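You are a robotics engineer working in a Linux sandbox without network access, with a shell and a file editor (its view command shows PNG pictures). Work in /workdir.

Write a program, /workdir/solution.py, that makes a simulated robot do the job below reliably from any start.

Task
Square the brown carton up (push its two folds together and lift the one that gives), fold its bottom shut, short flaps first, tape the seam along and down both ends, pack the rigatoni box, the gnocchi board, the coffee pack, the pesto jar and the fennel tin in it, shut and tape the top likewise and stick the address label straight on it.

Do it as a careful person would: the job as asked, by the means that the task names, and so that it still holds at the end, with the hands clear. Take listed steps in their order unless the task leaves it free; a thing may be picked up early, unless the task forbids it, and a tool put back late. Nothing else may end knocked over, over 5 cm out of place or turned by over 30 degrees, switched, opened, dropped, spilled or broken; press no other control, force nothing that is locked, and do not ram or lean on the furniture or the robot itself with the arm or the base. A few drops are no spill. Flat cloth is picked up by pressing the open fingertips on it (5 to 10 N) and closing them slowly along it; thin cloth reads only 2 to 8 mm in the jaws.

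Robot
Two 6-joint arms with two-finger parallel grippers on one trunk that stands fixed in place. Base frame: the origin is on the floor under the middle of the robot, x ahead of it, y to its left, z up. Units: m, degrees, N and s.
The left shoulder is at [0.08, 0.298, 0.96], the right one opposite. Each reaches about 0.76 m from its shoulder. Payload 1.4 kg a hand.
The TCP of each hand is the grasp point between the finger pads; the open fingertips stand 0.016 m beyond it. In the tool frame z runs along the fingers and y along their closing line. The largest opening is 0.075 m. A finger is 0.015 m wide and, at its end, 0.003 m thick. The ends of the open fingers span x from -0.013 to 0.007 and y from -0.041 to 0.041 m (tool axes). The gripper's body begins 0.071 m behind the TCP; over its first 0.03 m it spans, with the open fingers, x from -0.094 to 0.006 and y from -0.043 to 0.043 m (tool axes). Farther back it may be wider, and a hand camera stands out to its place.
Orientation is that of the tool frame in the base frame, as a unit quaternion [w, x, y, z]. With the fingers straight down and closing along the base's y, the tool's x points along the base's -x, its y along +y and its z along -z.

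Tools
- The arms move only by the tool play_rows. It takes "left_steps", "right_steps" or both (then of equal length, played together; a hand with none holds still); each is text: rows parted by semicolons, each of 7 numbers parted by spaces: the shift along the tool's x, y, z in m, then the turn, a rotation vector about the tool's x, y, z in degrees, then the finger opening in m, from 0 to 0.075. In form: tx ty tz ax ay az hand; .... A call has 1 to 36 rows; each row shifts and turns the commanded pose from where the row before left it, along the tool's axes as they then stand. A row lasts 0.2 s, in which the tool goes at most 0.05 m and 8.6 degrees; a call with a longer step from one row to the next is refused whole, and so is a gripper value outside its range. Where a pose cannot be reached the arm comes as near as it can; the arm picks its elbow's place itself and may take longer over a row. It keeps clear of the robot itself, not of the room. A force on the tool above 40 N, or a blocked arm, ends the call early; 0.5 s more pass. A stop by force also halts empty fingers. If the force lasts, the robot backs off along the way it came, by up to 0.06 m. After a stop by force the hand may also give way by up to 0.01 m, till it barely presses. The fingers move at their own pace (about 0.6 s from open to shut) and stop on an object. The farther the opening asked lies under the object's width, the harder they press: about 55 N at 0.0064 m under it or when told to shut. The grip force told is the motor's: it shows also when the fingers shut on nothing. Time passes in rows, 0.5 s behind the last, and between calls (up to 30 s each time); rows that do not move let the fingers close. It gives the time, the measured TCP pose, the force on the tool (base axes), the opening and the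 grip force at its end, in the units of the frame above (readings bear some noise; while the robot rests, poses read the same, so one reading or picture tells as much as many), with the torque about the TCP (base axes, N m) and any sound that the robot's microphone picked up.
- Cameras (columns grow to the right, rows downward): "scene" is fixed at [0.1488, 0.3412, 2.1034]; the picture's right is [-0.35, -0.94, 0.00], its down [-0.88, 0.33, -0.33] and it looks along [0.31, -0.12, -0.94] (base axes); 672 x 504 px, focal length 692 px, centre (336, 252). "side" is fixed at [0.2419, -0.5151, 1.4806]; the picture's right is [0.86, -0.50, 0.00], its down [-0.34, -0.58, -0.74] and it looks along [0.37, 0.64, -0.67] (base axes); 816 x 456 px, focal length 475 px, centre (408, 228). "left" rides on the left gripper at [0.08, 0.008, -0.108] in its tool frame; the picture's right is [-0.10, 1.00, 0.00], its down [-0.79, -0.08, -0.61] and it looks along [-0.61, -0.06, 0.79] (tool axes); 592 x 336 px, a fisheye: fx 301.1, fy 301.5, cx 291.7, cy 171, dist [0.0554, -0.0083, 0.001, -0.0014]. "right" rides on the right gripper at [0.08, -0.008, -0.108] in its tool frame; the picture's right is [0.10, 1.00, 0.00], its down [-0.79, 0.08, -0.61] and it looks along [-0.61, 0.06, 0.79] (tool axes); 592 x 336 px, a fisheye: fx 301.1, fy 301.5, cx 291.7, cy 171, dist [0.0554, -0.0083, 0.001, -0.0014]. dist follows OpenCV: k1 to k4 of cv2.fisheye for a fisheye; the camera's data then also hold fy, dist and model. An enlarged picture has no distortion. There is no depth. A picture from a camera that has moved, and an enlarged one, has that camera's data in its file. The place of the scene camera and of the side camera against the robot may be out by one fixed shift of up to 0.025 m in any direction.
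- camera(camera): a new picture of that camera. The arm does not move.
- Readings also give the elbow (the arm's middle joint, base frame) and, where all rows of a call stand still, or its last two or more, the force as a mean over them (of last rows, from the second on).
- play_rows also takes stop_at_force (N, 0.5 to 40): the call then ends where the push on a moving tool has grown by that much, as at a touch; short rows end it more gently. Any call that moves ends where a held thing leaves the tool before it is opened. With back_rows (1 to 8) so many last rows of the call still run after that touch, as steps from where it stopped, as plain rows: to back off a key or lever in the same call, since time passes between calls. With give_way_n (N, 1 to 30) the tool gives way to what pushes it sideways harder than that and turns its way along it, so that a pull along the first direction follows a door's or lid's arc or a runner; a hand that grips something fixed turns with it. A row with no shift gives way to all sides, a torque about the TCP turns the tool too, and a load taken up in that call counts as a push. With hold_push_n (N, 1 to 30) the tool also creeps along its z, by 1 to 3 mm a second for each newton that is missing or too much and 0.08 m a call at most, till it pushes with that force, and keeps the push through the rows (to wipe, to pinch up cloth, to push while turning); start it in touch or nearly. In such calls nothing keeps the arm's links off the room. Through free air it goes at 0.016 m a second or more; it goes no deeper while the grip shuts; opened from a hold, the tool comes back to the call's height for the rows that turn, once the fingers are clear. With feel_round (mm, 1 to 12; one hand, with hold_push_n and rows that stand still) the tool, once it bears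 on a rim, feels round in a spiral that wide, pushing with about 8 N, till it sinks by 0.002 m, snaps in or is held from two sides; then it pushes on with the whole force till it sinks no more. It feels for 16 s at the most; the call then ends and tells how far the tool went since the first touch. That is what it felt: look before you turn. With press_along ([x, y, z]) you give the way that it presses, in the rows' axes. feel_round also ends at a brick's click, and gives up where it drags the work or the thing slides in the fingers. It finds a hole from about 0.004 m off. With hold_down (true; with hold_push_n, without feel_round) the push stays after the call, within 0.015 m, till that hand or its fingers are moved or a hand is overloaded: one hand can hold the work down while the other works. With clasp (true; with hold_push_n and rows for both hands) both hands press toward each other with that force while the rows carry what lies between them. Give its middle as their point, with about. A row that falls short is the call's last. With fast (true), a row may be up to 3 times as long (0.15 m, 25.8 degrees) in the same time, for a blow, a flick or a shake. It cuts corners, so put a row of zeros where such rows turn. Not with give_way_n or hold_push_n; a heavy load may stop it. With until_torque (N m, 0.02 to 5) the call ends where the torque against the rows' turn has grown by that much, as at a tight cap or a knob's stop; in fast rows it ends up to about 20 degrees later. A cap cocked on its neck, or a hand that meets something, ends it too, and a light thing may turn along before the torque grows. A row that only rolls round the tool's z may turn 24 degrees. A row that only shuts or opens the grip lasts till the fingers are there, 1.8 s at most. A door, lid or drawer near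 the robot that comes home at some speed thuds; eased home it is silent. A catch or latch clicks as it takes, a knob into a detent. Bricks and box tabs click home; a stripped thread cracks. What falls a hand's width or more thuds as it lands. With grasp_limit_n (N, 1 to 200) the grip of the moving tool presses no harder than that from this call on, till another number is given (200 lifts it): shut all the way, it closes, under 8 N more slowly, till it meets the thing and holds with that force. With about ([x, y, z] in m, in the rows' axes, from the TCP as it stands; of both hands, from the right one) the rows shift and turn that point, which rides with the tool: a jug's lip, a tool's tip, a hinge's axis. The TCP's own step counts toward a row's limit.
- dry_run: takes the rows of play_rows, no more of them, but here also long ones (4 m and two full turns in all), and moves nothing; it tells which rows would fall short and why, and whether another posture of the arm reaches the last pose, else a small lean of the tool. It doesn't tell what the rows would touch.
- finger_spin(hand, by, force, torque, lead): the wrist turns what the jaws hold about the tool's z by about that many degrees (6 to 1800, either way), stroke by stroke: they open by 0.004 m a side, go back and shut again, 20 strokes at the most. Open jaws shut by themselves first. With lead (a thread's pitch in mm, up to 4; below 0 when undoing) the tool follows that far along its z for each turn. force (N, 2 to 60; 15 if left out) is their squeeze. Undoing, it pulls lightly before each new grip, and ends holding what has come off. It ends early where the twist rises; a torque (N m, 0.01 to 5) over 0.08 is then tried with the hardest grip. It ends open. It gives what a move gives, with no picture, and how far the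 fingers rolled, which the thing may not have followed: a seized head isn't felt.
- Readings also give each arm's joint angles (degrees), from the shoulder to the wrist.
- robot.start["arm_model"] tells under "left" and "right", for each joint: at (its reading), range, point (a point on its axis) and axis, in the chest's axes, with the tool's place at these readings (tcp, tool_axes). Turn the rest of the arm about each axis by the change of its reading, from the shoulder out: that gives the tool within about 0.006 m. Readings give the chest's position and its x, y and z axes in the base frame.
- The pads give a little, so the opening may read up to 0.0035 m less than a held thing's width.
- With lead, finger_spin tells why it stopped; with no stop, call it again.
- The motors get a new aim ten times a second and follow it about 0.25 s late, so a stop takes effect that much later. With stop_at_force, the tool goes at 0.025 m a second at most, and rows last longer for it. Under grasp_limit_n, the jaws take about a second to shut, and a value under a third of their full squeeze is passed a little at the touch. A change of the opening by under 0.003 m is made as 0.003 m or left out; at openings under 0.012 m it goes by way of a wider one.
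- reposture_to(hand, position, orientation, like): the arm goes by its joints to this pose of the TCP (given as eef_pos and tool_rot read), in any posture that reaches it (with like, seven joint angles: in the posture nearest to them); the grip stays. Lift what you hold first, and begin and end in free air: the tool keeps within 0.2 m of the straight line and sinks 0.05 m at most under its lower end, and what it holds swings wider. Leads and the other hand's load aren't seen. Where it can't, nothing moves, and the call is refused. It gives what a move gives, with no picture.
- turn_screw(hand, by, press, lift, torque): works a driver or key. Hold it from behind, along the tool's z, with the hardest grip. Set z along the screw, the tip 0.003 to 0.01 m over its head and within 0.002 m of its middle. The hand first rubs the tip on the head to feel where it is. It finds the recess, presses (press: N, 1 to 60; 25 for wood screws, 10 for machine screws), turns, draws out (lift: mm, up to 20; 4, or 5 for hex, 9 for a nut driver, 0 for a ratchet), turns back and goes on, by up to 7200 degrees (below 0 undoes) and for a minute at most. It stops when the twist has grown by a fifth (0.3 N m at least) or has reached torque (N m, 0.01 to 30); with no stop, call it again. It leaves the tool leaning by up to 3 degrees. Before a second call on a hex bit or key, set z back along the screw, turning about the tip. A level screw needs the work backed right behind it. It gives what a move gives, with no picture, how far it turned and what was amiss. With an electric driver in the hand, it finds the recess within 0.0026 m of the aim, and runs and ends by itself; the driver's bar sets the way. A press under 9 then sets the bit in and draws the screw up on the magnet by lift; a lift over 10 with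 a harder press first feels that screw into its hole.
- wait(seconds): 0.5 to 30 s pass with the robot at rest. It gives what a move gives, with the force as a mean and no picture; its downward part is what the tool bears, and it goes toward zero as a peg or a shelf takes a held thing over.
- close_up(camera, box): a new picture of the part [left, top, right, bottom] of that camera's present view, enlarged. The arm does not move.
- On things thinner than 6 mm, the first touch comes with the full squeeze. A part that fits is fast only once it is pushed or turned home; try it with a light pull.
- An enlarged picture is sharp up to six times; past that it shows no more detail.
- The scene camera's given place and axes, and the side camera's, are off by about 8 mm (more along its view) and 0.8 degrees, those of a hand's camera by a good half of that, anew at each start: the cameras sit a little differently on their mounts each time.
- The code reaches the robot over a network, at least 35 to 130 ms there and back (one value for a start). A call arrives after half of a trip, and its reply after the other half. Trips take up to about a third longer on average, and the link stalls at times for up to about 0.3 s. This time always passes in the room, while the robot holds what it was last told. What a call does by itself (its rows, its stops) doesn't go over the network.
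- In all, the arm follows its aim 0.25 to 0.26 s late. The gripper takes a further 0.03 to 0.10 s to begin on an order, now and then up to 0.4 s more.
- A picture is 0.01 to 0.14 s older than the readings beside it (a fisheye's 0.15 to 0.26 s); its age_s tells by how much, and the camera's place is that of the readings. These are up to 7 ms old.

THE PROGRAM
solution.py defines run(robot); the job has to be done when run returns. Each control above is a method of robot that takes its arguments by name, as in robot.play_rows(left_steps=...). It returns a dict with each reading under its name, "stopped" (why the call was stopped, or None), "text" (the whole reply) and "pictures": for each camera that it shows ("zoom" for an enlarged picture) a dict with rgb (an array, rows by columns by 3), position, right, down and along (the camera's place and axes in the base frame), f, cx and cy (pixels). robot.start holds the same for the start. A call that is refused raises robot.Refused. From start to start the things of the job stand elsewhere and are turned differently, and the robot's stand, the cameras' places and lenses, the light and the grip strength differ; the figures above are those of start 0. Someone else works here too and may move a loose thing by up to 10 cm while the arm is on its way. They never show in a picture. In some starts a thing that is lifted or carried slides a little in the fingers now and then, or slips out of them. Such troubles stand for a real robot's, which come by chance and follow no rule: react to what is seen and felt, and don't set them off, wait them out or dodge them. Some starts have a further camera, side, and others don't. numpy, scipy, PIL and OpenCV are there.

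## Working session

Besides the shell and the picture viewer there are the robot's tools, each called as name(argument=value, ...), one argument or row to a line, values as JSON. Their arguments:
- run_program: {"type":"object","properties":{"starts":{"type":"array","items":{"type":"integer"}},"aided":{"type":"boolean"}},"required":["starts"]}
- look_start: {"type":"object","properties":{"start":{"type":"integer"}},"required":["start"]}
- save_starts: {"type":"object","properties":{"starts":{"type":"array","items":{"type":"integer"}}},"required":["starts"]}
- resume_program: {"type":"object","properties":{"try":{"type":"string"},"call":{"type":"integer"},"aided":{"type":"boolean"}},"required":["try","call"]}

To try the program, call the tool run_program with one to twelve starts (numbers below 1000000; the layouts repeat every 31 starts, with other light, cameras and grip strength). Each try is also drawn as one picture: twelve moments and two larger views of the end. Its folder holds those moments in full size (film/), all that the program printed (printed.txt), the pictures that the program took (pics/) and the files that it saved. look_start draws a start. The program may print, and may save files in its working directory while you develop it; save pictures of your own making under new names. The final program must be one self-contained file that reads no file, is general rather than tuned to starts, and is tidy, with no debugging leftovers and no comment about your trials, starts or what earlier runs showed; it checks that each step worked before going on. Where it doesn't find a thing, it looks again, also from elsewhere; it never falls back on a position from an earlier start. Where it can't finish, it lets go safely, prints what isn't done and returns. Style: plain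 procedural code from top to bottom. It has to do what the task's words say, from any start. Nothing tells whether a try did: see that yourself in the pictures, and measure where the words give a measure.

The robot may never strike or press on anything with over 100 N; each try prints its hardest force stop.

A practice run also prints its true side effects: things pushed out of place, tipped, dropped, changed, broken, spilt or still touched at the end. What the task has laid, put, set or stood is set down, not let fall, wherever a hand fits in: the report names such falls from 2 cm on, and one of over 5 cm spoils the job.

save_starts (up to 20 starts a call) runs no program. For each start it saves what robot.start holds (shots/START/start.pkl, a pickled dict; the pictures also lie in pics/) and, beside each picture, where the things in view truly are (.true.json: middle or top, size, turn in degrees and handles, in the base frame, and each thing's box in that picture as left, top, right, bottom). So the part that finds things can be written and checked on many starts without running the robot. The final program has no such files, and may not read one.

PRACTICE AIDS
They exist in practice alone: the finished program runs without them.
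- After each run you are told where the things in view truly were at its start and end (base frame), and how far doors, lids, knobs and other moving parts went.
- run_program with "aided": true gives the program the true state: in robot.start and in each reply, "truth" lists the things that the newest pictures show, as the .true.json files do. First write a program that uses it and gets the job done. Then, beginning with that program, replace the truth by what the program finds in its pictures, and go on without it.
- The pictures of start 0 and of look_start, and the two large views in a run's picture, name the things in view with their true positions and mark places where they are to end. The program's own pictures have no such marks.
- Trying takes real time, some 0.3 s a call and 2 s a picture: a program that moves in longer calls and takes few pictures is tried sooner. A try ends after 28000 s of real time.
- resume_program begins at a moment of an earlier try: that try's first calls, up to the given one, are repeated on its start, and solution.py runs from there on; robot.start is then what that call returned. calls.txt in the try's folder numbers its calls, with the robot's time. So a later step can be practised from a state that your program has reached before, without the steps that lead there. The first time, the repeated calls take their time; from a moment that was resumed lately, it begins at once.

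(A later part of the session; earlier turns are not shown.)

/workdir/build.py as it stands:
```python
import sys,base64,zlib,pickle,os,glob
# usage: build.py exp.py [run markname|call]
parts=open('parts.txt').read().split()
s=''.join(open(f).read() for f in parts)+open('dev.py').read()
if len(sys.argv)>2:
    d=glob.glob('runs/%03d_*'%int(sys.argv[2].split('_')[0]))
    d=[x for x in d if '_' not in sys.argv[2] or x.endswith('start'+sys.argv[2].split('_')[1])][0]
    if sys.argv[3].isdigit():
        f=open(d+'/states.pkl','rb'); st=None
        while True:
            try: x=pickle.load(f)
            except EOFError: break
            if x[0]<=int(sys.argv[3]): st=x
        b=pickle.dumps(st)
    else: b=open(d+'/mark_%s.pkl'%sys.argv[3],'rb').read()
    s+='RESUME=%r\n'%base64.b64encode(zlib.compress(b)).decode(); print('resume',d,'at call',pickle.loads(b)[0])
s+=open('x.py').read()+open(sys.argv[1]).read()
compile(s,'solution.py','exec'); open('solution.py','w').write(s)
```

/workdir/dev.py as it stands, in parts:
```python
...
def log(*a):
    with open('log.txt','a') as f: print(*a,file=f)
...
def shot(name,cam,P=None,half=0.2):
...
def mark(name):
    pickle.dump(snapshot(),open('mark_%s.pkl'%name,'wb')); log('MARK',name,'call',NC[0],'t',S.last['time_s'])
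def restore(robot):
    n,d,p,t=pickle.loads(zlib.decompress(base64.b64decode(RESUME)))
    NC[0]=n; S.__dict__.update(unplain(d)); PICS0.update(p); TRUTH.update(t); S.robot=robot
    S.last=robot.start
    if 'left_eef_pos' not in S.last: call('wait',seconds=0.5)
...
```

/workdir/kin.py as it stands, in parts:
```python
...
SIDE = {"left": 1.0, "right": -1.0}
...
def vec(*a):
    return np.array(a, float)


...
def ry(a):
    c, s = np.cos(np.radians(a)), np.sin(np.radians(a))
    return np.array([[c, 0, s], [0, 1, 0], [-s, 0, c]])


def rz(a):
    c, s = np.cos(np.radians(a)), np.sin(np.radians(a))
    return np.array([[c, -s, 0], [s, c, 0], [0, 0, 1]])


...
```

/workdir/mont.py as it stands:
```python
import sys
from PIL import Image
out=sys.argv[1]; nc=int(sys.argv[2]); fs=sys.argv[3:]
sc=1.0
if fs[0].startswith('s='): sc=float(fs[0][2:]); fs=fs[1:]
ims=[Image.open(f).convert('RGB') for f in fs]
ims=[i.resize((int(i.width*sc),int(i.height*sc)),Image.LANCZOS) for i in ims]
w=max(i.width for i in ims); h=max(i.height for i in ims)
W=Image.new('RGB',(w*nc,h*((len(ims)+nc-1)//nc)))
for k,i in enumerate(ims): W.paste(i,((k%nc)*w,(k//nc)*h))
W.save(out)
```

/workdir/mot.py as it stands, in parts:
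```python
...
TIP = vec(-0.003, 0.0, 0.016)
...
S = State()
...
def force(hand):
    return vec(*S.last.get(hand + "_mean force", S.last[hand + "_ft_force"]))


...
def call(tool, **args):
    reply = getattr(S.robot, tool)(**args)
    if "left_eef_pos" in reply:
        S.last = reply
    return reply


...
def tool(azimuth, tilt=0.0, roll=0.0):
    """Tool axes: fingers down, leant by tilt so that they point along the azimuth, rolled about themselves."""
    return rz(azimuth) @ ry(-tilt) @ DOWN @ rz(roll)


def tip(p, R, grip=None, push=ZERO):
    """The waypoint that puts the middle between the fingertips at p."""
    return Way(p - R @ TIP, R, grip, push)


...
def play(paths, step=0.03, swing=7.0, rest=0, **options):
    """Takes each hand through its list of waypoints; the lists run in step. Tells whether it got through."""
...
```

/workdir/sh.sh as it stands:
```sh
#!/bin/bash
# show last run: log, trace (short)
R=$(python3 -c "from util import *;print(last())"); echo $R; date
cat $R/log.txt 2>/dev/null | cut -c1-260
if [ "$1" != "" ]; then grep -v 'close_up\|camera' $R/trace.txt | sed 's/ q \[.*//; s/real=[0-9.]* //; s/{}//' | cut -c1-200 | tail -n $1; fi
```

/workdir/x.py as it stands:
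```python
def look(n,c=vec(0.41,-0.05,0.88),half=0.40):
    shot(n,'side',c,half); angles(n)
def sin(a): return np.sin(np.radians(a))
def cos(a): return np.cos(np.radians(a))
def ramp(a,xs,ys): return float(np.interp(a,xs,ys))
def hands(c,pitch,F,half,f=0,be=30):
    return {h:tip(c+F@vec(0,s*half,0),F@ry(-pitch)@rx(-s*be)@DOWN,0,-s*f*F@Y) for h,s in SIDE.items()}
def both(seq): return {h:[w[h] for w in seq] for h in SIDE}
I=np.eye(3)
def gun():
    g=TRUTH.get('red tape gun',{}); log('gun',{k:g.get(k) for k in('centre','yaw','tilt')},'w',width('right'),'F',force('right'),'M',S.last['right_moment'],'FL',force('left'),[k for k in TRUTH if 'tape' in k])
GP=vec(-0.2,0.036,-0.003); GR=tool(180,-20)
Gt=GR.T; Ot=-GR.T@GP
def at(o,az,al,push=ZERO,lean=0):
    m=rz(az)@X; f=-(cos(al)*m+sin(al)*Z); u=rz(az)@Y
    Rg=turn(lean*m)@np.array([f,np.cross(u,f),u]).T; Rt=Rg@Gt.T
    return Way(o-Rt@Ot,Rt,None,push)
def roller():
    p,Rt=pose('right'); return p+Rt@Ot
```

View /workdir/v/m.png

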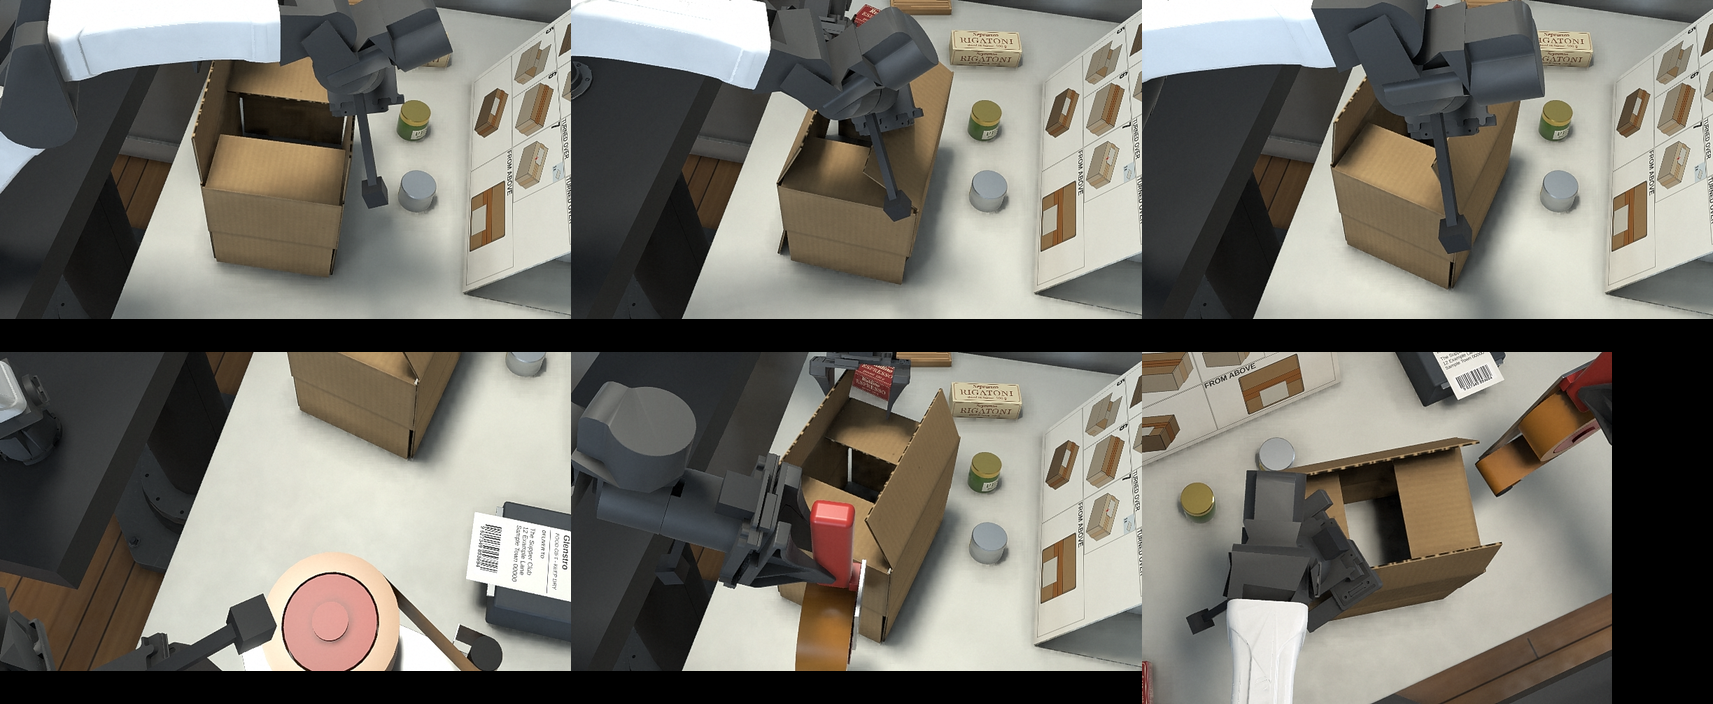

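```bash
cd /workdir; cat > e16.py <<'E'
def run(robot):
    restore(robot); S.point={'left':TIP,'right':TIP}
    F=rz(5); c=vec(0.422,-0.038,0.9365)
    def long(a,off=0.0):
        r=ramp(a,[45,90],[0.06,0.052])
        return {h:tip(c+F@vec(-s*(0.0865-r*sin(a)+(0.006+off)*cos(a)),s*0.015,r*cos(a)+0.004*sin(a)),F@ry(-15*(s<0))@tool(-90*s,45),0) for h,s in SIDE.items()}
    a=long(0,0.02)
    play(both([{h:w._replace(p=w.p+F@vec(0,SIDE[h]*0.15,0.02)) for h,w in a.items()},a]),rest=1); look('a0')
    for k in (0,15,30,45,60):
        play(both([long(k)]),step=0.012,rest=2); look('a%d'%k); shot('s%d'%k,'scene',c,0.25); shot('l%d'%k,'left'); log(force('left'),force('right'))
E
python3 build.py e16.py 30 c175
```

```text
resume runs/030_start9 at call 60
```

resume_program(
  try="030_start9",
  call=60,
  aided=true,
)

```text
start 9: the program ran to its end; ended at 140 s after 22 calls; force stops 0; side effects: pp carton back bottom is still touched; pp carton front bottom is still touched; picture: runs/032_start9/film.png
truly, at the start (base frame, m): brown carton middle [0.41, -0.045, 0.742], turned -90.0 degrees; rigatoni box middle [0.591, 0.324, 0.761], turned 10.0 degrees; brown carton inside top [0.36, -0.045, 0.828], turned -90.0 degrees; gnocchi board middle [0.455, 0.44, 0.748], turned 12.0 degrees; coffee pack middle [0.386, 0.341, 0.76], turned -20.0 degrees; pesto jar middle [0.605, 0.144, 0.766], turned 67.0 degrees; fennel tin middle [0.623, 0.008, 0.76], turned -145.0 degrees; address label middle [0.635, -0.3, 0.815], turned -90.0 degrees; red tape gun middle [0.439, -0.466, 0.769], turned 10.0 degrees; brown carton right bottom flap middle [0.315, -0.25, 0.745], turned to -0.0 degrees (shut 90.0, open 0.0); brown carton back bottom flap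 middle [0.311, -0.215, 0.752], turned to 0.0 degrees (shut 90.0, open 0.0); brown carton left bottom flap middle [0.315, -0.01, 0.749], turned to 0.0 degrees (shut 90.0, open 0.0); brown carton right wall middle [0.41, -0.25, 0.745], turned to 2.0 degrees (shut 90.0, open 0.0); brown carton left wall middle [0.41, -0.01, 0.749], turned to 2.0 degrees (shut 90.0, open 0.0); brown carton back wall middle [0.41, -0.215, 0.752], turned to 178.0 degrees (shut 90.0, open 0.0); brown carton front bottom flap middle [0.311, -0.045, 0.742], turned to 0.0 degrees (shut 90.0, open 0.0)
truly, at the end (base frame, m): brown carton middle [0.345, -0.037, 0.881], turned -94.0 degrees; rigatoni box middle [0.591, 0.324, 0.761], turned 10.0 degrees; brown carton inside top [0.431, -0.044, 0.931], turned -94.0 degrees; gnocchi board middle [0.455, 0.44, 0.748], turned 12.0 degrees; coffee pack middle [0.386, 0.341, 0.76], turned -20.0 degrees; pesto jar middle [0.605, 0.144, 0.766], turned 67.0 degrees; fennel tin middle [0.623, 0.008, 0.76], turned -145.0 degrees; address label middle [0.635, -0.3, 0.815], turned -90.0 degrees; brown carton front bottom flap middle [0.361, -0.038, 0.977], turned to 22.8 degrees (shut 90.0, open 0.0); brown carton back bottom flap middle [0.493, -0.042, 0.971], turned to 36.7 degrees (shut 90.0, open 0.0); brown carton right bottom flap middle [0.424, -0.119, 0.932], turned to 91.9 degrees (shut 90.0, open 0.0); brown carton left bottom flap middle [0.439, 0.038, 0.934], turned to 88.6 degrees (shut 90.0, open 0.0); brown carton back wall middle [0.518, -0.044, 0.881], turned to 87.9 degrees (shut 90.0, open 0.0); brown carton left wall middle [0.441, 0.081, 0.881], turned to 92.1 degrees (shut 90.0, open 0.0); brown carton right wall middle [0.422,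 -0.162, 0.881], turned to 92.1 degrees (shut 90.0, open 0.0); brown carton front top flap middle [0.342, -0.037, 0.783], turned to -3.9 degrees (shut 90.0, open 0.0)
truly, parts that move: brown carton right bottom flap turns from 90 (shut) to 0 (open) degrees: -0 at the start, -0 to 92 on the way, 91.9 at the end; brown carton back bottom flap turns from 90 (shut) to 0 (open) degrees: 0 at the start, -1.4 to 36.7 on the way, 36.7 at the end; brown carton left bottom flap turns from 90 (shut) to 0 (open) degrees: 0 at the start, 0 to 88.6 on the way, 88.6 at the end; brown carton right wall turns from 90 (shut) to 0 (open) degrees: 2 at the start, 2 to 92.1 on the way, 92.1 at the end; brown carton left wall turns from 90 (shut) to 0 (open) degrees: 2 at the start, 2 to 92.1 on the way, 92.1 at the end; brown carton back wall turns from 90 (shut) to 0 (open) degrees: 178 at the start, 87.9 to 178 on the way, 87.9 at the end; brown carton front bottom flap turns from 90 (shut) to 0 (open) degrees: 0 at the start, -1.4 to 22.8 on the way, 22.8 at the end; brown carton left top flap turns from 90 (shut) to 0 (open) degrees: 0 at the start, 0 to 0 on the way, 0 at the end
```

```bash
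cd /workdir; ./sh.sh 30; R=runs/032_start9; python3 mont.py v/m.png 3 s=0.75 $R/a0.png $R/a30.png $R/a60.png $R/s0.png $R/s30.png $R/s60.png $R/l0.png $R/l30.png $R/l60.png
```

```text
/workdir/runs/032_start9
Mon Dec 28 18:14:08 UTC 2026
a0 bbf=-0.4 btf=0.0 bw=91.6 fbf=-1.4 ftf=0.7 lbf=87.8 ltf=0.0 lw=88.4 rbf=91.9 rtf=-0.0 rw=88.4 {'centre': [0.335, -0.043, 0.881], 'yaw': -85.0, 'tilt': 90}
a0 bbf=5.4 btf=0.0 bw=91.3 fbf=5.0 ftf=1.0 lbf=87.8 ltf=0.0 lw=88.7 rbf=91.9 rtf=-0.0 rw=88.7 {'centre': [0.332, -0.042, 0.881], 'yaw': -87.0, 'tilt': 90}
[-6.11  2.71 -1.57] [8.84 1.16 3.05]
a15 bbf=9.4 btf=0.0 bw=87.9 fbf=10.0 ftf=0.8 lbf=87.9 ltf=0.0 lw=92.1 rbf=91.9 rtf=-0.0 rw=92.1 {'centre': [0.332, -0.038, 0.881], 'yaw': -93.0, 'tilt': 90}
[-7.42  3.07 -0.72] [10.05  0.45  2.79]
a30 bbf=15.1 btf=0.0 bw=87.9 fbf=18.3 ftf=0.8 lbf=88.0 ltf=0.0 lw=92.1 rbf=91.9 rtf=-0.0 rw=92.1 {'centre': [0.332, -0.038, 0.881], 'yaw': -93.0, 'tilt': 90}
[-8.38  2.88  2.78] [9.77 0.75 3.39]
a45 bbf=28.2 btf=0.0 bw=87.9 fbf=21.6 ftf=-1.8 lbf=88.4 ltf=0.0 lw=92.1 rbf=91.9 rtf=-0.0 rw=92.1 {'centre': [0.338, -0.038, 0.881], 'yaw': -94.0, 'tilt': 90}
[-9.59  2.75  2.52] [8.56 0.32 4.74]
a60 bbf=36.6 btf=0.0 bw=87.9 fbf=22.7 ftf=-3.9 lbf=88.6 ltf=0.0 lw=92.1 rbf=91.9 rtf=-0.0 rw=92.1 {'centre': [0.345, -0.037, 0.881], 'yaw': -94.0, 'tilt': 90}
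[-5.2  -0.55  8.02] [ 6.92 -0.56  6.84]
61 play_rows t=128.1 
    l cmd [ 0.3074 -0.0195  1.0057] err [-2.6  2.9 -6. ] rot [2.2 0.7 0.1] F [-3.1  3.2 -1.9] M [0.0, 0.05, -0.04] w 0.0000
    r cmd [ 0.5342 -0.0567  1.0054] err [-0.5 -0.9 -0.1] rot [-1.7 -0.3  0.6] F [1.9 0.8 2.3] M [-0.04, 0.07, 0.02] w 0.0000
63 play_rows t=129.8 
    l cmd [ 0.3274 -0.0177  1.0057] err [-4.7  3.7 -4.8] rot [2.  1.6 0.5] F [-6.11  2.71 -1.57] M [0.01, -0.11, 0.08] w 0.0000
    r cmd [ 0.5143 -0.0585  1.0054] err [ 6.4 -0.6  0.2] rot [-1.5 -1.9  0.5] F [8.84 1.16 3.05] M [-0.02, 0.12, 0.11] w 0.0000
67 play_rows t=132.1 
    l cmd [ 0.343  -0.0164  1.0047] err [-7.7  4.8 -4.5] rot [2.  2.6 0.4] F [-7.42  3.07 -0.72] M [0.04, -0.14, 0.17] w 0.0000
    r cmd [ 0.4986 -0.0598  1.0044] err [ 9.8 -2.   1.5] rot [-1.7 -3.2  0.5] F [10.05  0.45  2.79] M [-0.03, 0.15, 0.2] w 0.0000
71 play_rows t=134.5 
    l cmd [ 0.3581 -0.0151  0.9997] err [-11.1   3.   -3.3] rot [1.3 3.3 0.2] F [-8.38  2.88  2.78] M [0.04, -0.13, 0.16] w 0.0000
    r cmd [ 0.4836 -0.0612  0.9993] err [16.6 -0.1  5.3] rot [-1.4 -5.   0.6] F [9.77 0.75 3.39] M [-0.01, 0.16, 0.15] w 0.0000
75 play_rows t=136.8 
    l cmd [ 0.3714 -0.0139  0.9909] err [-17.4   0.9  -2.1] rot [ 0.7  5.  -0.5] F [-9.59  2.75  2.52] M [0.03, -0.08, 0.15] w 0.0000
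    r cmd [ 0.4702 -0.0623  0.9906] err [16.9  0.8  6.9] rot [-1.1 -5.4  0.6] F [8.56 0.32 4.74] M [-0.02, 0.04, 0.23] w 0.0000
79 play_rows t=139.1 
    l cmd [ 0.3798 -0.0131  0.9778] err [-21.6   1.   -0.2] rot [ 0.4  6.  -0.8] F [-5.2  -0.55  8.02] M [0.15, 0.01, 0.1] w 0.0000
    r cmd [ 0.4618 -0.0631  0.9775] err [21.7  1.2 12.1] rot [-0.5 -6.8  0.6] F [ 6.92 -0.56  6.84] M [-0.02, -0.01, 0.02] w 0.0000
```

View /workdir/v/m.png

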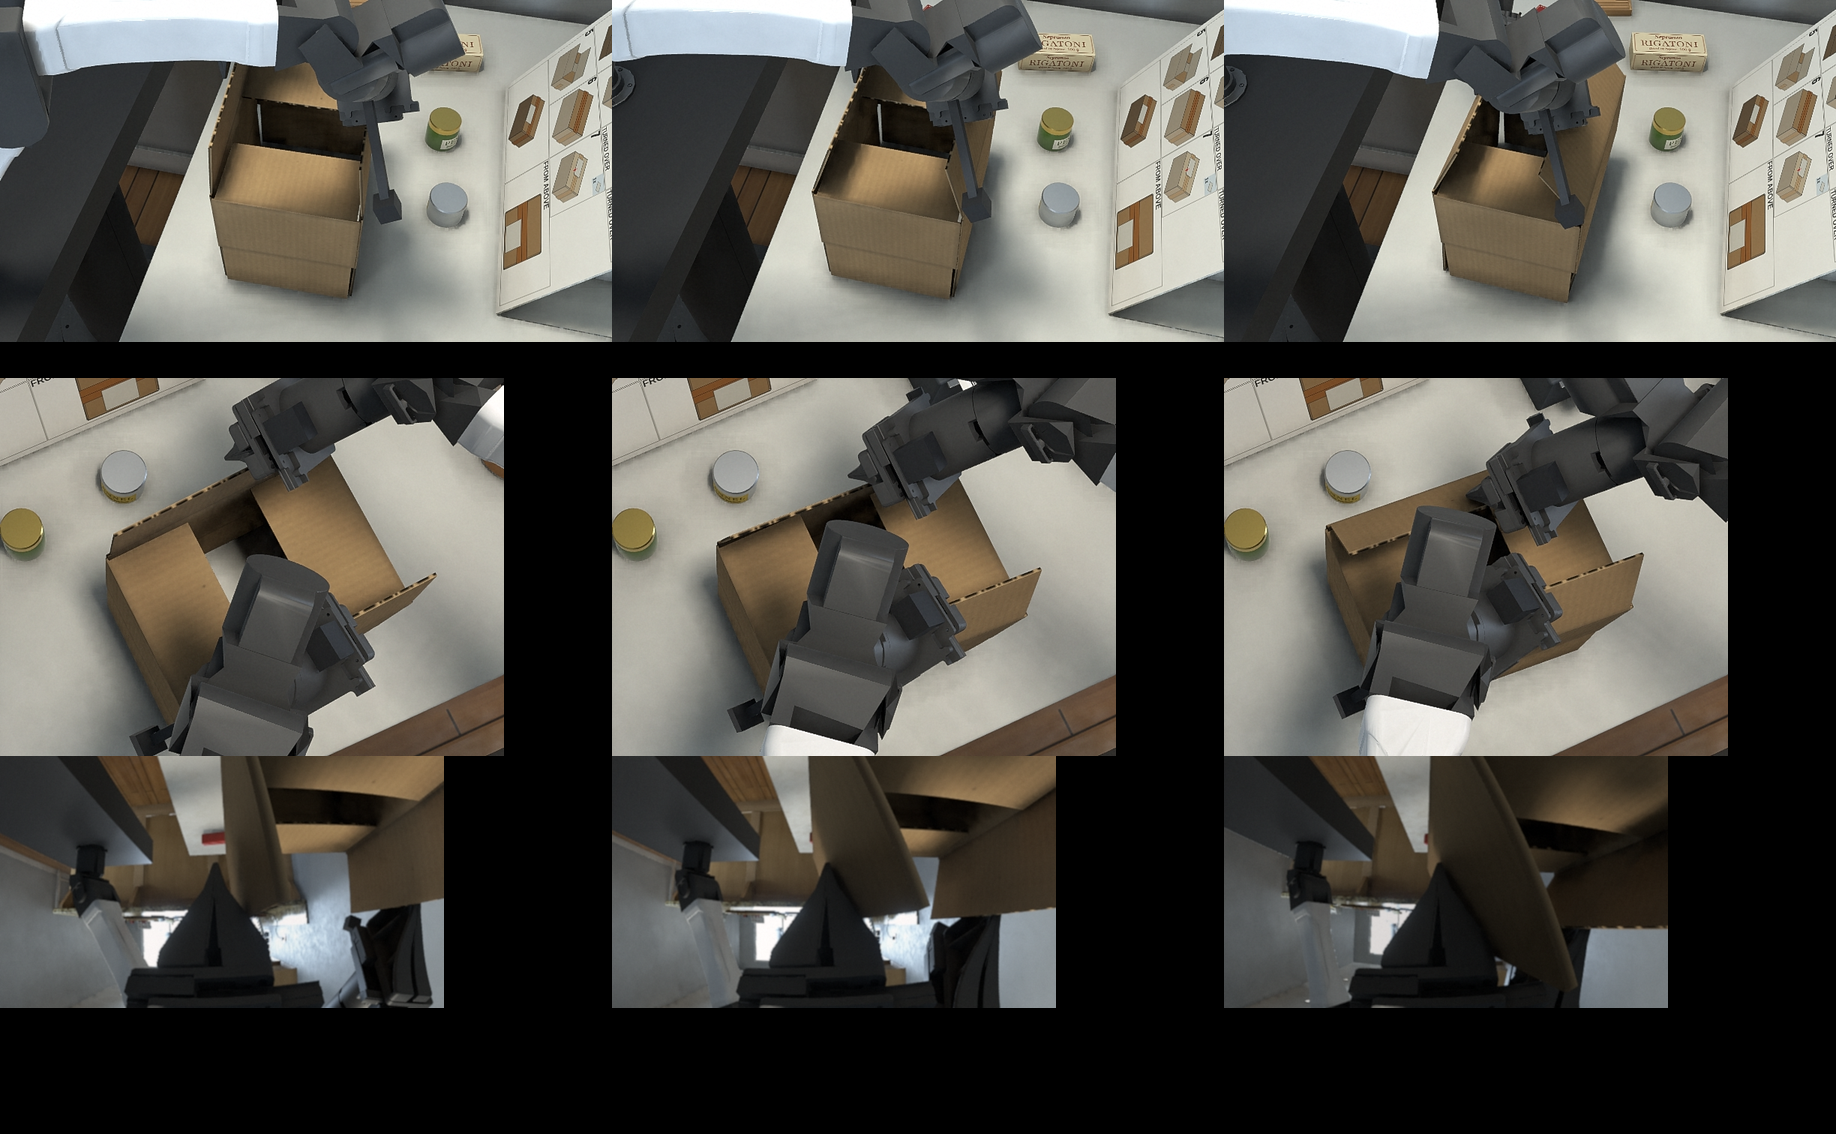

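```bash
cd /workdir; for r in 028 030; do cat runs/${r}_start9/log.txt | cut -c1-110; grep -v 'close_up\|camera' runs/${r}_start9/trace.txt | sed 's/ q \[.*//; s/real=[0-9.]* //; s/{}//' | cut -c1-150 | head -40; done
```

```text
a0 bbf=0.0 btf=0.0 bw=93.7 fbf=0.6 ftf=0.1 lbf=0.0 ltf=0.0 lw=86.3 rbf=1.4 rtf=-0.0 rw=86.3 {'centre': [0.331,
MARK pre call 24 t 45.4
b90 bbf=-4.2 btf=0.0 bw=93.2 fbf=-3.9 ftf=0.1 lbf=74.5 ltf=0.0 lw=86.8 rbf=75.2 rtf=-0.0 rw=86.8 {'centre': [0
[-3.8 10.6 16.3] [ 0.7 -6.9 16.6]
c90 bbf=-1.4 btf=0.0 bw=93.5 fbf=-1.5 ftf=0.1 lbf=37.8 ltf=0.0 lw=86.5 rbf=38.2 rtf=-0.0 rw=86.5 {'centre': [0
MARK c90 call 28 t 50.8
b120 bbf=-1.5 btf=0.0 bw=92.2 fbf=-1.4 ftf=0.1 lbf=116.1 ltf=0.0 lw=87.8 rbf=116.3 rtf=-0.0 rw=87.8 {'centre':
[-1.9  0.8  5.7] [0.3 1.  5. ]
c120 bbf=-1.5 btf=0.0 bw=92.3 fbf=-1.4 ftf=0.1 lbf=61.8 ltf=0.0 lw=87.7 rbf=61.8 rtf=-0.0 rw=87.7 {'centre': [
MARK c120 call 32 t 56.8
b135 bbf=-1.5 btf=0.0 bw=92.3 fbf=-1.4 ftf=0.1 lbf=130.1 ltf=0.0 lw=87.7 rbf=128.0 rtf=-0.0 rw=87.7 {'centre':
[ 4.4 -4.6  3. ] [-6.6  0.9  2.2]
c135 bbf=-1.5 btf=0.0 bw=92.3 fbf=-1.4 ftf=0.1 lbf=69.5 ltf=0.0 lw=87.7 rbf=68.9 rtf=-0.0 rw=87.7 {'centre': [
MARK c135 call 36 t 63.1
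b150 bbf=-1.5 btf=0.0 bw=92.3 fbf=-1.4 ftf=0.1 lbf=142.1 ltf=0.0 lw=87.7 rbf=142.9 rtf=-0.0 rw=87.7 {'centre':
[ 2.3 -4.3  2.2] [4.  4.2 2.8]
c150 bbf=-1.4 btf=0.0 bw=92.3 fbf=-1.4 ftf=0.1 lbf=77.2 ltf=0.0 lw=87.7 rbf=77.3 rtf=-0.0 rw=87.7 {'centre': [
MARK c150 call 40 t 69.8
23 play_rows t=45.4 
    l cmd [0.4143 0.1155 0.995 ] err [-1.2 -0.4  0.3] rot [-0.4  0.2 -0.2] F [-4.8  1.6 -2.3] M [-0.03, 0.05, -0.03] w 0.0599
    r cmd [ 0.4197 -0.1935  0.995 ] err [-1.6  0.9  1.2] rot [0.1 0.2 0.5] F [-0.6  0.3 -0.5] M [0.02, 0.0, 0.01] w 0.0603
25 play_rows t=48.2 
    l cmd [0.4156 0.0422 0.9491] err [-5.8 16.6  6.1] rot [3.3 0.7 0.7] F [-3.8 10.6 16.3] M [0.07, 0.35, -0.24] w 0.0599
    r cmd [ 0.4184 -0.1202  0.9491] err [ -4.  -11.8   7.2] rot [-2.4  0.2 -0.3] F [ 0.7 -6.9 16.6] M [-0.15, 0.56, 0.25] w 0.0603
27 play_rows t=50.8 
    l cmd [0.4146 0.1005 0.995 ] err [ 0.5  1.2 -0.9] rot [0.5 0.2 0.3] F [ 4.1 -2.   1.4] M [0.04, -0.03, 0.04] w 0.0599
    r cmd [ 0.4194 -0.1785  0.995 ] err [ 1.1  0.8 -1.7] rot [-0.2  0.2  0. ] F [ 1.1 -0.7 -1.4] M [-0.01, 0.0, -0.05] w 0.0603
29 play_rows t=53.8 
    l cmd [0.4156 0.044  0.9246] err [ 0.6 -4.7  3.7] rot [-1.4 -0.4 -0.2] F [-1.9  0.8  5.7] M [0.06, 0.02, 0.0] w 0.0599
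    r cmd [ 0.4184 -0.122   0.9246] err [-0.8  4.1  3.9] rot [ 1.1 -0.5  0.1] F [0.3 1.  5. ] M [-0.08, 0.13, 0.0] w 0.0603
31 play_rows t=56.8 
    l cmd [0.4146 0.1005 0.995 ] err [ 2.3  1.6 -2.1] rot [0.5 0.3 0.4] F [ 4.9 -1.2  1.4] M [0.03, -0.02, 0.02] w 0.0599
    r cmd [ 0.4194 -0.1785  0.995 ] err [ 1.2 -0.5 -2.4] rot [-0.2  0.1 -0.1] F [ 0.8  0.8 -1.3] M [-0.07, -0.06, -0.05] w 0.0603
33 play_rows t=59.9 
    l cmd [0.4154 0.0505 0.9138] err [ 2.2 -7.8  1.3] rot [-1.7 -0.3  0.2] F [ 4.4 -4.6  3. ] M [0.03, 0.1, 0.12] w 0.0599
    r cmd [ 0.4186 -0.1285  0.9138] err [-0.6  6.5  4.1] rot [ 1.8 -0.2  0.2] F [-6.6  0.9  2.2] M [0.03, 0.03, -0.09] w 0.0603
35 play_rows t=63.1 
    l cmd [0.4146 0.1005 0.995 ] err [ 0.9  1.2 -2.3] rot [0.2 0.  0.2] F [ 0.1 -0.9 -0.4] M [0.01, -0.05, 0.1] w 0.0599
    r cmd [ 0.4194 -0.1785  0.995 ] err [ 0.1 -1.5 -1.5] rot [-0.4 -0.1 -0.1] F [5.6 0.5 2.8] M [-0.04, -0.02, -0.01] w 0.0603
37 play_rows t=66.5 
    l cmd [0.4153 0.0597 0.9052] err [ 1.2 -8.6  1.4] rot [-2.3  0.1  0. ] F [ 2.3 -4.3  2.2] M [-0.03, 0.05, 0.11] w 0.0599
    r cmd [ 0.4187 -0.1377  0.9052] err [-0.4  7.8  0.8] rot [ 2.  -0.2 -0. ] F [4.  4.2 2.8] M [-0.03, 0.08, -0.1] w 0.0603
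39 play_rows t=69.8 
    l cmd [0.4146 0.1005 0.995 ] err [ 1.3  0.9 -0.9] rot [0.4 0.1 0.4] F [ 5.4 -1.1  0.9] M [0.02, -0.01, 0.05] w 0.0599
    r cmd [ 0.4194 -0.1785  0.995 ] err [ 1.6 -1.3  0.9] rot [-0.4 -0.1 -0.1] F [ 1.8  0.2 -0.7] M [-0.07, -0.03, -0.03] w 0.0603
b1 bbf=-1.4 btf=0.0 bw=92.1 fbf=-1.4 ftf=0.1 lbf=136.3 ltf=0.0 lw=87.9 rbf=142.2 rtf=-0.0 rw=87.9 {'centre': [
c1 bbf=-1.4 btf=0.0 bw=92.2 fbf=-1.4 ftf=0.1 lbf=81.0 ltf=0.0 lw=87.8 rbf=86.8 rtf=-0.0 rw=87.8 {'centre': [0.
c1b bbf=-1.4 btf=0.0 bw=92.2 fbf=-1.4 ftf=0.1 lbf=81.0 ltf=0.0 lw=87.8 rbf=86.8 rtf=-0.0 rw=87.8 {'centre': [0
b160 bbf=-1.4 btf=0.0 bw=92.2 fbf=-1.4 ftf=0.1 lbf=146.7 ltf=0.0 lw=87.8 rbf=153.6 rtf=-0.0 rw=87.8 {'centre':
[ 4.73 -5.63  2.04] [2.23 3.31 2.26]
c160 bbf=-1.4 btf=0.0 bw=92.2 fbf=-1.4 ftf=0.1 lbf=85.1 ltf=0.0 lw=87.8 rbf=90.4 rtf=-0.0 rw=87.8 {'centre': [
MARK c160 call 56 t 118.6
b175 bbf=-1.4 btf=0.0 bw=92.2 fbf=-1.4 ftf=0.1 lbf=138.0 ltf=0.0 lw=87.8 rbf=144.9 rtf=-0.0 rw=87.8 {'centre':
[-6.2  3.6  1. ] [-1.5  0.3  2.6]
c175 bbf=-1.4 btf=0.0 bw=91.6 fbf=-1.4 ftf=0.1 lbf=87.9 ltf=0.0 lw=88.4 rbf=92.0 rtf=-0.0 rw=88.4 {'centre': [
MARK c175 call 60 t 124.9
41 play_rows t=72.0 
    l cmd [0.3146 0.3505 0.995 ] err [ 31.3 -74.1  -1.5] rot [0.4 0.2 0.3] F [4.4 1.  1.5] M [0.05, 0.04, 0.04] w 0.0599
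    r cmd [ 0.3194 -0.4285  0.995 ] err [ 41.2 101.7  -1.5] rot [-0.2 -0.2 -0.3] F [ 3.7 -0.9  0.7] M [0.02, -0.03, -0.05] w 0.0603
    !! None ['right hand out of reach, approached as far as the arm can: row 7 (row 7: joint 4 at its end (1 is at the shoulder); short by 0.028 m and
46 play_rows t=77.9 
    l cmd [0.4156 0.0539 0.9092] err [ 0.9 -6.9  5.5] rot [-2.  -0.7 -0.4] F [ 0.9 -0.7  3.3] M [0.06, 0.04, -0.04] w 0.0599
    r cmd [ 0.4284 -0.1299  0.9092] err [-1.7  5.   1.4] rot [ 1.9 -0.2 -0.5] F [-1.5  0.   2.3] M [-0.04, 0.14, -0.09] w 0.0603
48 wait t=98.8 {'seconds': 20}
49 play_rows t=101.1 
    l cmd [0.4146 0.0675 0.9852] err [-1.  -0.7  0.5] rot [-0.   0.1 -0.1] F [ 1.7 -1.  -1.6] M [-0.02, -0.01, 0.03] w 0.0599
    r cmd [ 0.4294 -0.1435  0.9852] err [-1.4 -1.7 -1.6] rot [-0.5 -0.1 -0. ] F [-2.1  0.4 -3.1] M [-0.04, -0.03, 0.01] w 0.0603
51 wait t=112.0 {'seconds': 10}
53 play_rows t=115.8 
    l cmd [0.4149 0.064  0.9027] err [ 1.2 -9.9  3.3] rot [-2.9 -0.8 -0.6] F [ 4.73 -5.63  2.04] M [-0.02, -0.03, -0.01] w 0.0599
    r cmd [ 0.4291 -0.14    0.9027] err [-2.2  7.  -0.3] rot [ 2.5  0.  -0.3] F [2.23 3.31 2.26] M [0.05, 0.06, -0.06] w 0.0603
    !! None ['the left forearm leant on something, up to 5 N']
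55 play_rows t=118.6 
    l cmd [0.4146 0.0675 0.9852] err [-4.  -1.1  0.1] rot [-0.3 -0.3  0.1] F [ 1.1 -0.6 -2.6] M [0.01, -0.05, 0.0] w 0.0599
    r cmd [ 0.4294 -0.1435  0.9852] err [-2.7 -1.8 -1.3] rot [-0.1 -0.2 -0.1] F [4.5 1.6 0.8] M [-0.06, -0.02, -0.03] w 0.0603
57 play_rows t=121.7 
    l cmd [0.414  0.0763 0.8991] err [  1.4 -27.7  13.9] rot [-3.1 -1.1 -0.7] F [-6.2  3.6  1. ] M [-0.04, 0.03, 0.03] w 0.0599
    r cmd [ 0.43   -0.1523  0.8991] err [-3.6 25.6 10.7] rot [ 4.6 -0.  -0.1] F [-1.5  0.3  2.6] M [-0.03, 0.04, -0.09] w 0.0603
    !! None ['right hand out of reach, approached as far as the arm can: row 11 (row 11: the arm would meet the other arm; short by 0.004 m and 2.0 de
59 play_rows t=124.9 
    l cmd [0.4153 0.0573 0.9761] err [-1.2  6.2 -4. ] rot [2.6 0.9 0.6] F [ 1.7  0.5 -1.4] M [0.01, -0.01, 0.05] w 0.0599
    r cmd [ 0.4287 -0.1333  0.9761] err [ 0.3 -3.1 -1.9] rot [-2.3 -0.1 -0. ] F [7.5 0.9 1. ] M [-0.05, 0.07, 0.0] w 0.0603
```

```bash
cd /workdir; cat > e17.py <<'E'
def run(robot):
    restore(robot); S.point={'left':TIP,'right':TIP}
    F=rz(3); c=vec(0.422,-0.038,0.9365)
    def long(a,off=0.0,f=0):
        r=ramp(a,[45,90],[0.068,0.056])
        return {h:tip(c+F@vec(-s*(0.0865-r*sin(a)+(0.006+off)*cos(a)),s*0.02,r*cos(a)+0.004*sin(a)),F@ry(-15*(s<0))@tool(-90*s,45),0,f*F@vec(s*cos(a),0,-sin(a))) for h,s in SIDE.items()}
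    a=long(0,0.02)
    play(both([{h:w._replace(p=w.p+F@vec(0,SIDE[h]*0.15,0.02)) for h,w in a.items()},a]),rest=1)
    for k in (0,15,30,45,60,75,90):
        play(both([long(k,0,ramp(k,[0,15,60,90],[1,5,6,7]))]),step=0.012,rest=2); look('a%d'%k); log(force('left'),force('right'))
    mark('down')
    call('wait',seconds=10)
    play(both([long(60),long(35),{h:w._replace(p=w.p+F@vec(0,SIDE[h]*0.05,0.08)) for h,w in long(35).items()}]),rest=1); look('b')
    mark('long')
E
python3 build.py e17.py 30 c175
```

```text
resume runs/030_start9 at call 60
```

resume_program(
  try="030_start9",
  call=60,
  aided=true,
)

```text
start 9: the program ran to its end; ended at 154 s after 18 calls; force stops 0; side effects: none; picture: runs/033_start9/film.png
truly, at the start (base frame, m): brown carton middle [0.41, -0.045, 0.742], turned -90.0 degrees; rigatoni box middle [0.591, 0.324, 0.761], turned 10.0 degrees; brown carton inside top [0.36, -0.045, 0.828], turned -90.0 degrees; gnocchi board middle [0.455, 0.44, 0.748], turned 12.0 degrees; coffee pack middle [0.386, 0.341, 0.76], turned -20.0 degrees; pesto jar middle [0.605, 0.144, 0.766], turned 67.0 degrees; fennel tin middle [0.623, 0.008, 0.76], turned -145.0 degrees; address label middle [0.635, -0.3, 0.815], turned -90.0 degrees; red tape gun middle [0.439, -0.466, 0.769], turned 10.0 degrees; brown carton right bottom flap middle [0.315, -0.25, 0.745], turned to -0.0 degrees (shut 90.0, open 0.0); brown carton back bottom flap middle [0.311, -0.215, 0.752], turned to 0.0 degrees (shut 90.0, open 0.0); brown carton left bottom flap middle [0.315, -0.01, 0.749], turned to 0.0 degrees (shut 90.0, open 0.0); brown carton right wall middle [0.41, -0.25, 0.745], turned to 2.0 degrees (shut 90.0, open 0.0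); brown carton left wall middle [0.41, -0.01, 0.749], turned to 2.0 degrees (shut 90.0, open 0.0); brown carton back wall middle [0.41, -0.215, 0.752], turned to 178.0 degrees (shut 90.0, open 0.0); brown carton front bottom flap middle [0.311, -0.045, 0.742], turned to 0.0 degrees (shut 90.0, open 0.0)
truly, at the end (base frame, m): brown carton middle [0.385, -0.029, 0.881], turned -103.0 degrees; rigatoni box middle [0.591, 0.324, 0.761], turned 10.0 degrees; brown carton inside top [0.47, -0.049, 0.93], turned -103.0 degrees; gnocchi board middle [0.455, 0.44, 0.748], turned 12.0 degrees; coffee pack middle [0.386, 0.341, 0.76], turned -20.0 degrees; pesto jar middle [0.605, 0.144, 0.766], turned 67.0 degrees; fennel tin middle [0.623, 0.008, 0.76], turned -145.0 degrees; address label middle [0.635, -0.3, 0.815], turned -90.0 degrees; brown carton front bottom flap middle [0.391, -0.03, 0.98], turned to 6.8 degrees (shut 90.0, open 0.0); brown carton back bottom flap middle [0.521, -0.059, 0.962], turned to 53.2 degrees (shut 90.0, open 0.0); brown carton right bottom flap middle [0.452, -0.125, 0.931], turned to 91.8 degrees (shut 90.0, open 0.0); brown carton left bottom flap middle [0.489, 0.028, 0.934], turned to 88.0 degrees (shut 90.0, open 0.0); brown carton right wall middle [0.443, -0.167, 0.881], turned to 90.6 degrees (shut 90.0, open 0.0); brown carton back wall middle [0.555, -0.067, 0.881], turned to 89.4 degrees (shut 90.0, open 0.0); brown carton left wall middle [0.498, 0.071, 0.881], turned to 90.6 degrees (shut 90.0, open 0.0); brown carton front top flap middle [0.38, -0.028, 0.783], turned to -7.3 degrees (shut 90.0, open 0.0)
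truly, parts that move: brown carton right bottom flap turns from 90 (shut) to 0 (open) degrees: -0 at the start, -0 to 92 on the way, 91.8 at the end; brown carton back bottom flap turns from 90 (shut) to 0 (open) degrees: 0 at the start, -1.4 to 90.3 on the way, 53.2 at the end; brown carton left bottom flap turns from 90 (shut) to 0 (open) degrees: 0 at the start, 0 to 90 on the way, 88 at the end; brown carton right wall turns from 90 (shut) to 0 (open) degrees: 2 at the start, 2 to 92.1 on the way, 90.6 at the end; brown carton left wall turns from 90 (shut) to 0 (open) degrees: 2 at the start, 2 to 92.1 on the way, 90.6 at the end; brown carton back wall turns from 90 (shut) to 0 (open) degrees: 178 at the start, 87.9 to 178 on the way, 89.4 at the end; brown carton front bottom flap turns from 90 (shut) to 0 (open) degrees: 0 at the start, -1.4 to 19.4 on the way, 6.8 at the end; brown carton left top flap turns from 90 (shut) to 0 (open) degrees: 0 at the start, 0 to 0 on the way, 0 at the end
```

```bash
cd /workdir; ./sh.sh 30; R=runs/033_start9; python3 mont.py v/m.png 3 s=0.6 $R/a45.png $R/a90.png $R/b.png
```

```text
/workdir/runs/033_start9
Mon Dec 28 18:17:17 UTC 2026
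a0 bbf=3.9 btf=0.0 bw=90.2 fbf=4.5 ftf=0.8 lbf=87.8 ltf=0.0 lw=89.8 rbf=91.9 rtf=-0.0 rw=89.8 {'centre': [0.331, -0.042, 0.881], 'yaw': -88.0, 'tilt': 90}
[-5.97  2.53 -1.74] [8.5  0.63 3.18]
a15 bbf=13.8 btf=0.0 bw=87.9 fbf=12.8 ftf=0.6 lbf=88.0 ltf=0.0 lw=92.1 rbf=91.9 rtf=-0.0 rw=92.1 {'centre': [0.333, -0.036, 0.881], 'yaw': -93.0, 'tilt': 90}
[-9.15  3.08 -0.53] [10.44 -0.3   4.55]
a30 bbf=26.5 btf=0.0 bw=87.9 fbf=13.9 ftf=-0.3 lbf=88.4 ltf=0.0 lw=92.1 rbf=91.9 rtf=-0.0 rw=92.1 {'centre': [0.341, -0.032, 0.881], 'yaw': -97.0, 'tilt': 90}
[-10.33   3.25   1.62] [ 9.8  -0.6   3.96]
a45 bbf=33.1 btf=0.0 bw=87.9 fbf=19.4 ftf=-2.3 lbf=88.5 ltf=0.0 lw=92.1 rbf=91.9 rtf=-0.0 rw=92.1 {'centre': [0.344, -0.033, 0.881], 'yaw': -97.0, 'tilt': 90}
[-11.97   1.85   3.93] [ 8.91 -0.82  5.36]
a60 bbf=55.6 btf=0.0 bw=87.9 fbf=18.9 ftf=-3.7 lbf=89.0 ltf=0.0 lw=92.1 rbf=91.9 rtf=-0.0 rw=92.1 {'centre': [0.354, -0.031, 0.881], 'yaw': -99.0, 'tilt': 90}
[-6.43  0.17  8.42] [8.7  0.97 5.17]
a75 bbf=82.4 btf=0.0 bw=87.9 fbf=15.3 ftf=-14.2 lbf=89.6 ltf=0.0 lw=92.1 rbf=91.9 rtf=-0.0 rw=92.1 {'centre': [0.371, -0.033, 0.879], 'yaw': -99.0, 'tilt': 90}
[-5.04  2.89 18.74] [4.71 0.44 3.9 ]
a90 bbf=90.3 btf=18.5 bw=88.1 fbf=14.0 ftf=-14.2 lbf=90.0 ltf=0.0 lw=91.9 rbf=91.8 rtf=-0.0 rw=91.9 {'centre': [0.377, -0.034, 0.878], 'yaw': -99.0, 'tilt': 90}
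[-5.28  4.37 29.11] [ 2.17 -0.64  9.23]
MARK down call 75 t 140.4
b bbf=53.2 btf=18.5 bw=89.4 fbf=6.8 ftf=-7.3 lbf=88.0 ltf=0.0 lw=90.6 rbf=91.8 rtf=-0.0 rw=90.6 {'centre': [0.385, -0.029, 0.881], 'yaw': -103.0, 'tilt': 90}
MARK long call 78 t 153.5
61 play_rows t=128.3 
    l cmd [ 0.3079 -0.0105  1.0137] err [-2.8  3.2 -5.2] rot [ 2.2  0.9 -0.2] F [-1.8  2.  -0.9] M [0.0, 0.06, -0.04] w 0.0000
    r cmd [ 0.5337 -0.0656  1.0134] err [-2.1  0.  -1.2] rot [-1.9 -0.1  0.6] F [-6.8 -1.2 -3. ] M [0.02, 0.0, 0.02] w 0.0000
62 play_rows t=129.7 
    l cmd [ 0.3279 -0.0095  1.0137] err [-1.7  3.8 -4.2] rot [2.2 1.2 0.7] F [-5.97  2.53 -1.74] M [-0.01, -0.1, 0.06] w 0.0000
    r cmd [ 0.5137 -0.0667  1.0134] err [ 2.1 -0.2 -1.9] rot [-1.7 -0.8  0.7] F [8.5  0.63 3.18] M [-0.02, 0.11, 0.09] w 0.0000
64 play_rows t=131.6 
    l cmd [ 0.3457 -0.0085  1.0124] err [ 0.5  8.2 -5.2] rot [3.2 0.8 1.4] F [-9.15  3.08 -0.53] M [-0.04, -0.11, 0.1] w 0.0000
    r cmd [ 0.496  -0.0676  1.0121] err [ 1.   0.  -2.5] rot [-1.5 -0.6  0.5] F [10.44 -0.3   4.55] M [0.0, 0.05, 0.2] w 0.0000
66 play_rows t=133.4 
    l cmd [ 0.3626 -0.0076  1.0066] err [-6.2  8.8 -7. ] rot [3.4 2.2 1.1] F [-10.33   3.25   1.62] M [-0.03, -0.11, 0.09] w 0.0000
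    r cmd [ 0.479  -0.0685  1.0063] err [ 4.4 -2.8 -2.6] rot [-1.9 -1.1  0.1] F [ 9.8  -0.6   3.96] M [-0.02, 0.06, 0.08] w 0.0000
68 play_rows t=135.1 
    l cmd [ 0.3776 -0.0068  0.9966] err [-15.2   7.6  -7.8] rot [2.8 5.  0.6] F [-11.97   1.85   3.93] M [0.03, 0.0, 0.07] w 0.0000
    r cmd [ 0.464  -0.0693  0.9963] err [14.5 -2.   2.2] rot [-1.7 -3.9 -0. ] F [ 8.91 -0.82  5.36] M [0.01, -0.06, -0.01] w 0.0000
70 play_rows t=136.9 
    l cmd [ 0.3862 -0.0064  0.9812] err [-19.5  10.6  -8.6] rot [3.1 6.  0.7] F [-6.43  0.17  8.42] M [0.09, 0.1, 0.06] w 0.0000
    r cmd [ 0.4554 -0.0697  0.9808] err [16.2 -2.3  1.8] rot [-1.7 -4.3  0. ] F [8.7  0.97 5.17] M [-0.01, -0.03, -0.04] w 0.0000
72 play_rows t=138.6 
    l cmd [ 0.3902 -0.0062  0.9651] err [-11.1   8.9  -1.8] rot [2.5 2.2 0. ] F [-5.04  2.89 18.74] M [0.79, -0.1, -0.15] w 0.0000
    r cmd [ 0.4514 -0.0699  0.9648] err [ 4.5 -4.8 -4.2] rot [-2.6 -1.5  0. ] F [4.71 0.44 3.9 ] M [0.06, -0.02, 0.01] w 0.0000
74 play_rows t=140.4 
    l cmd [ 0.3898 -0.0062  0.9497] err [-8.   8.   4.7] rot [ 1.7  0.7 -0.5] F [-5.28  4.37 29.11] M [1.69, -0.27, -0.25] w 0.0000
    r cmd [ 0.4518 -0.0699  0.9494] err [ 6.1 -6.2 -2. ] rot [-2.6 -2.1 -0.3] F [ 2.17 -0.64  9.23] M [-0.07, 0.0, -0.06] w 0.0000
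76 wait t=151.3 {'seconds': 10}
77 play_rows t=153.5 
    l cmd [0.3653 0.0426 1.0837] err [-0.4  1.3 -4.8] rot [2.7 0.9 0.7] F [ 0.  -0.4 -2.6] M [0.01, -0.06, 0.04] w 0.0000
    r cmd [ 0.4763 -0.1187  1.0834] err [-0.1 -0.2 -0.1] rot [-2.2 -0.1 -0. ] F [-6.4 -0.9 -4.7] M [-0.03, -0.01, -0.06] w 0.0000
```

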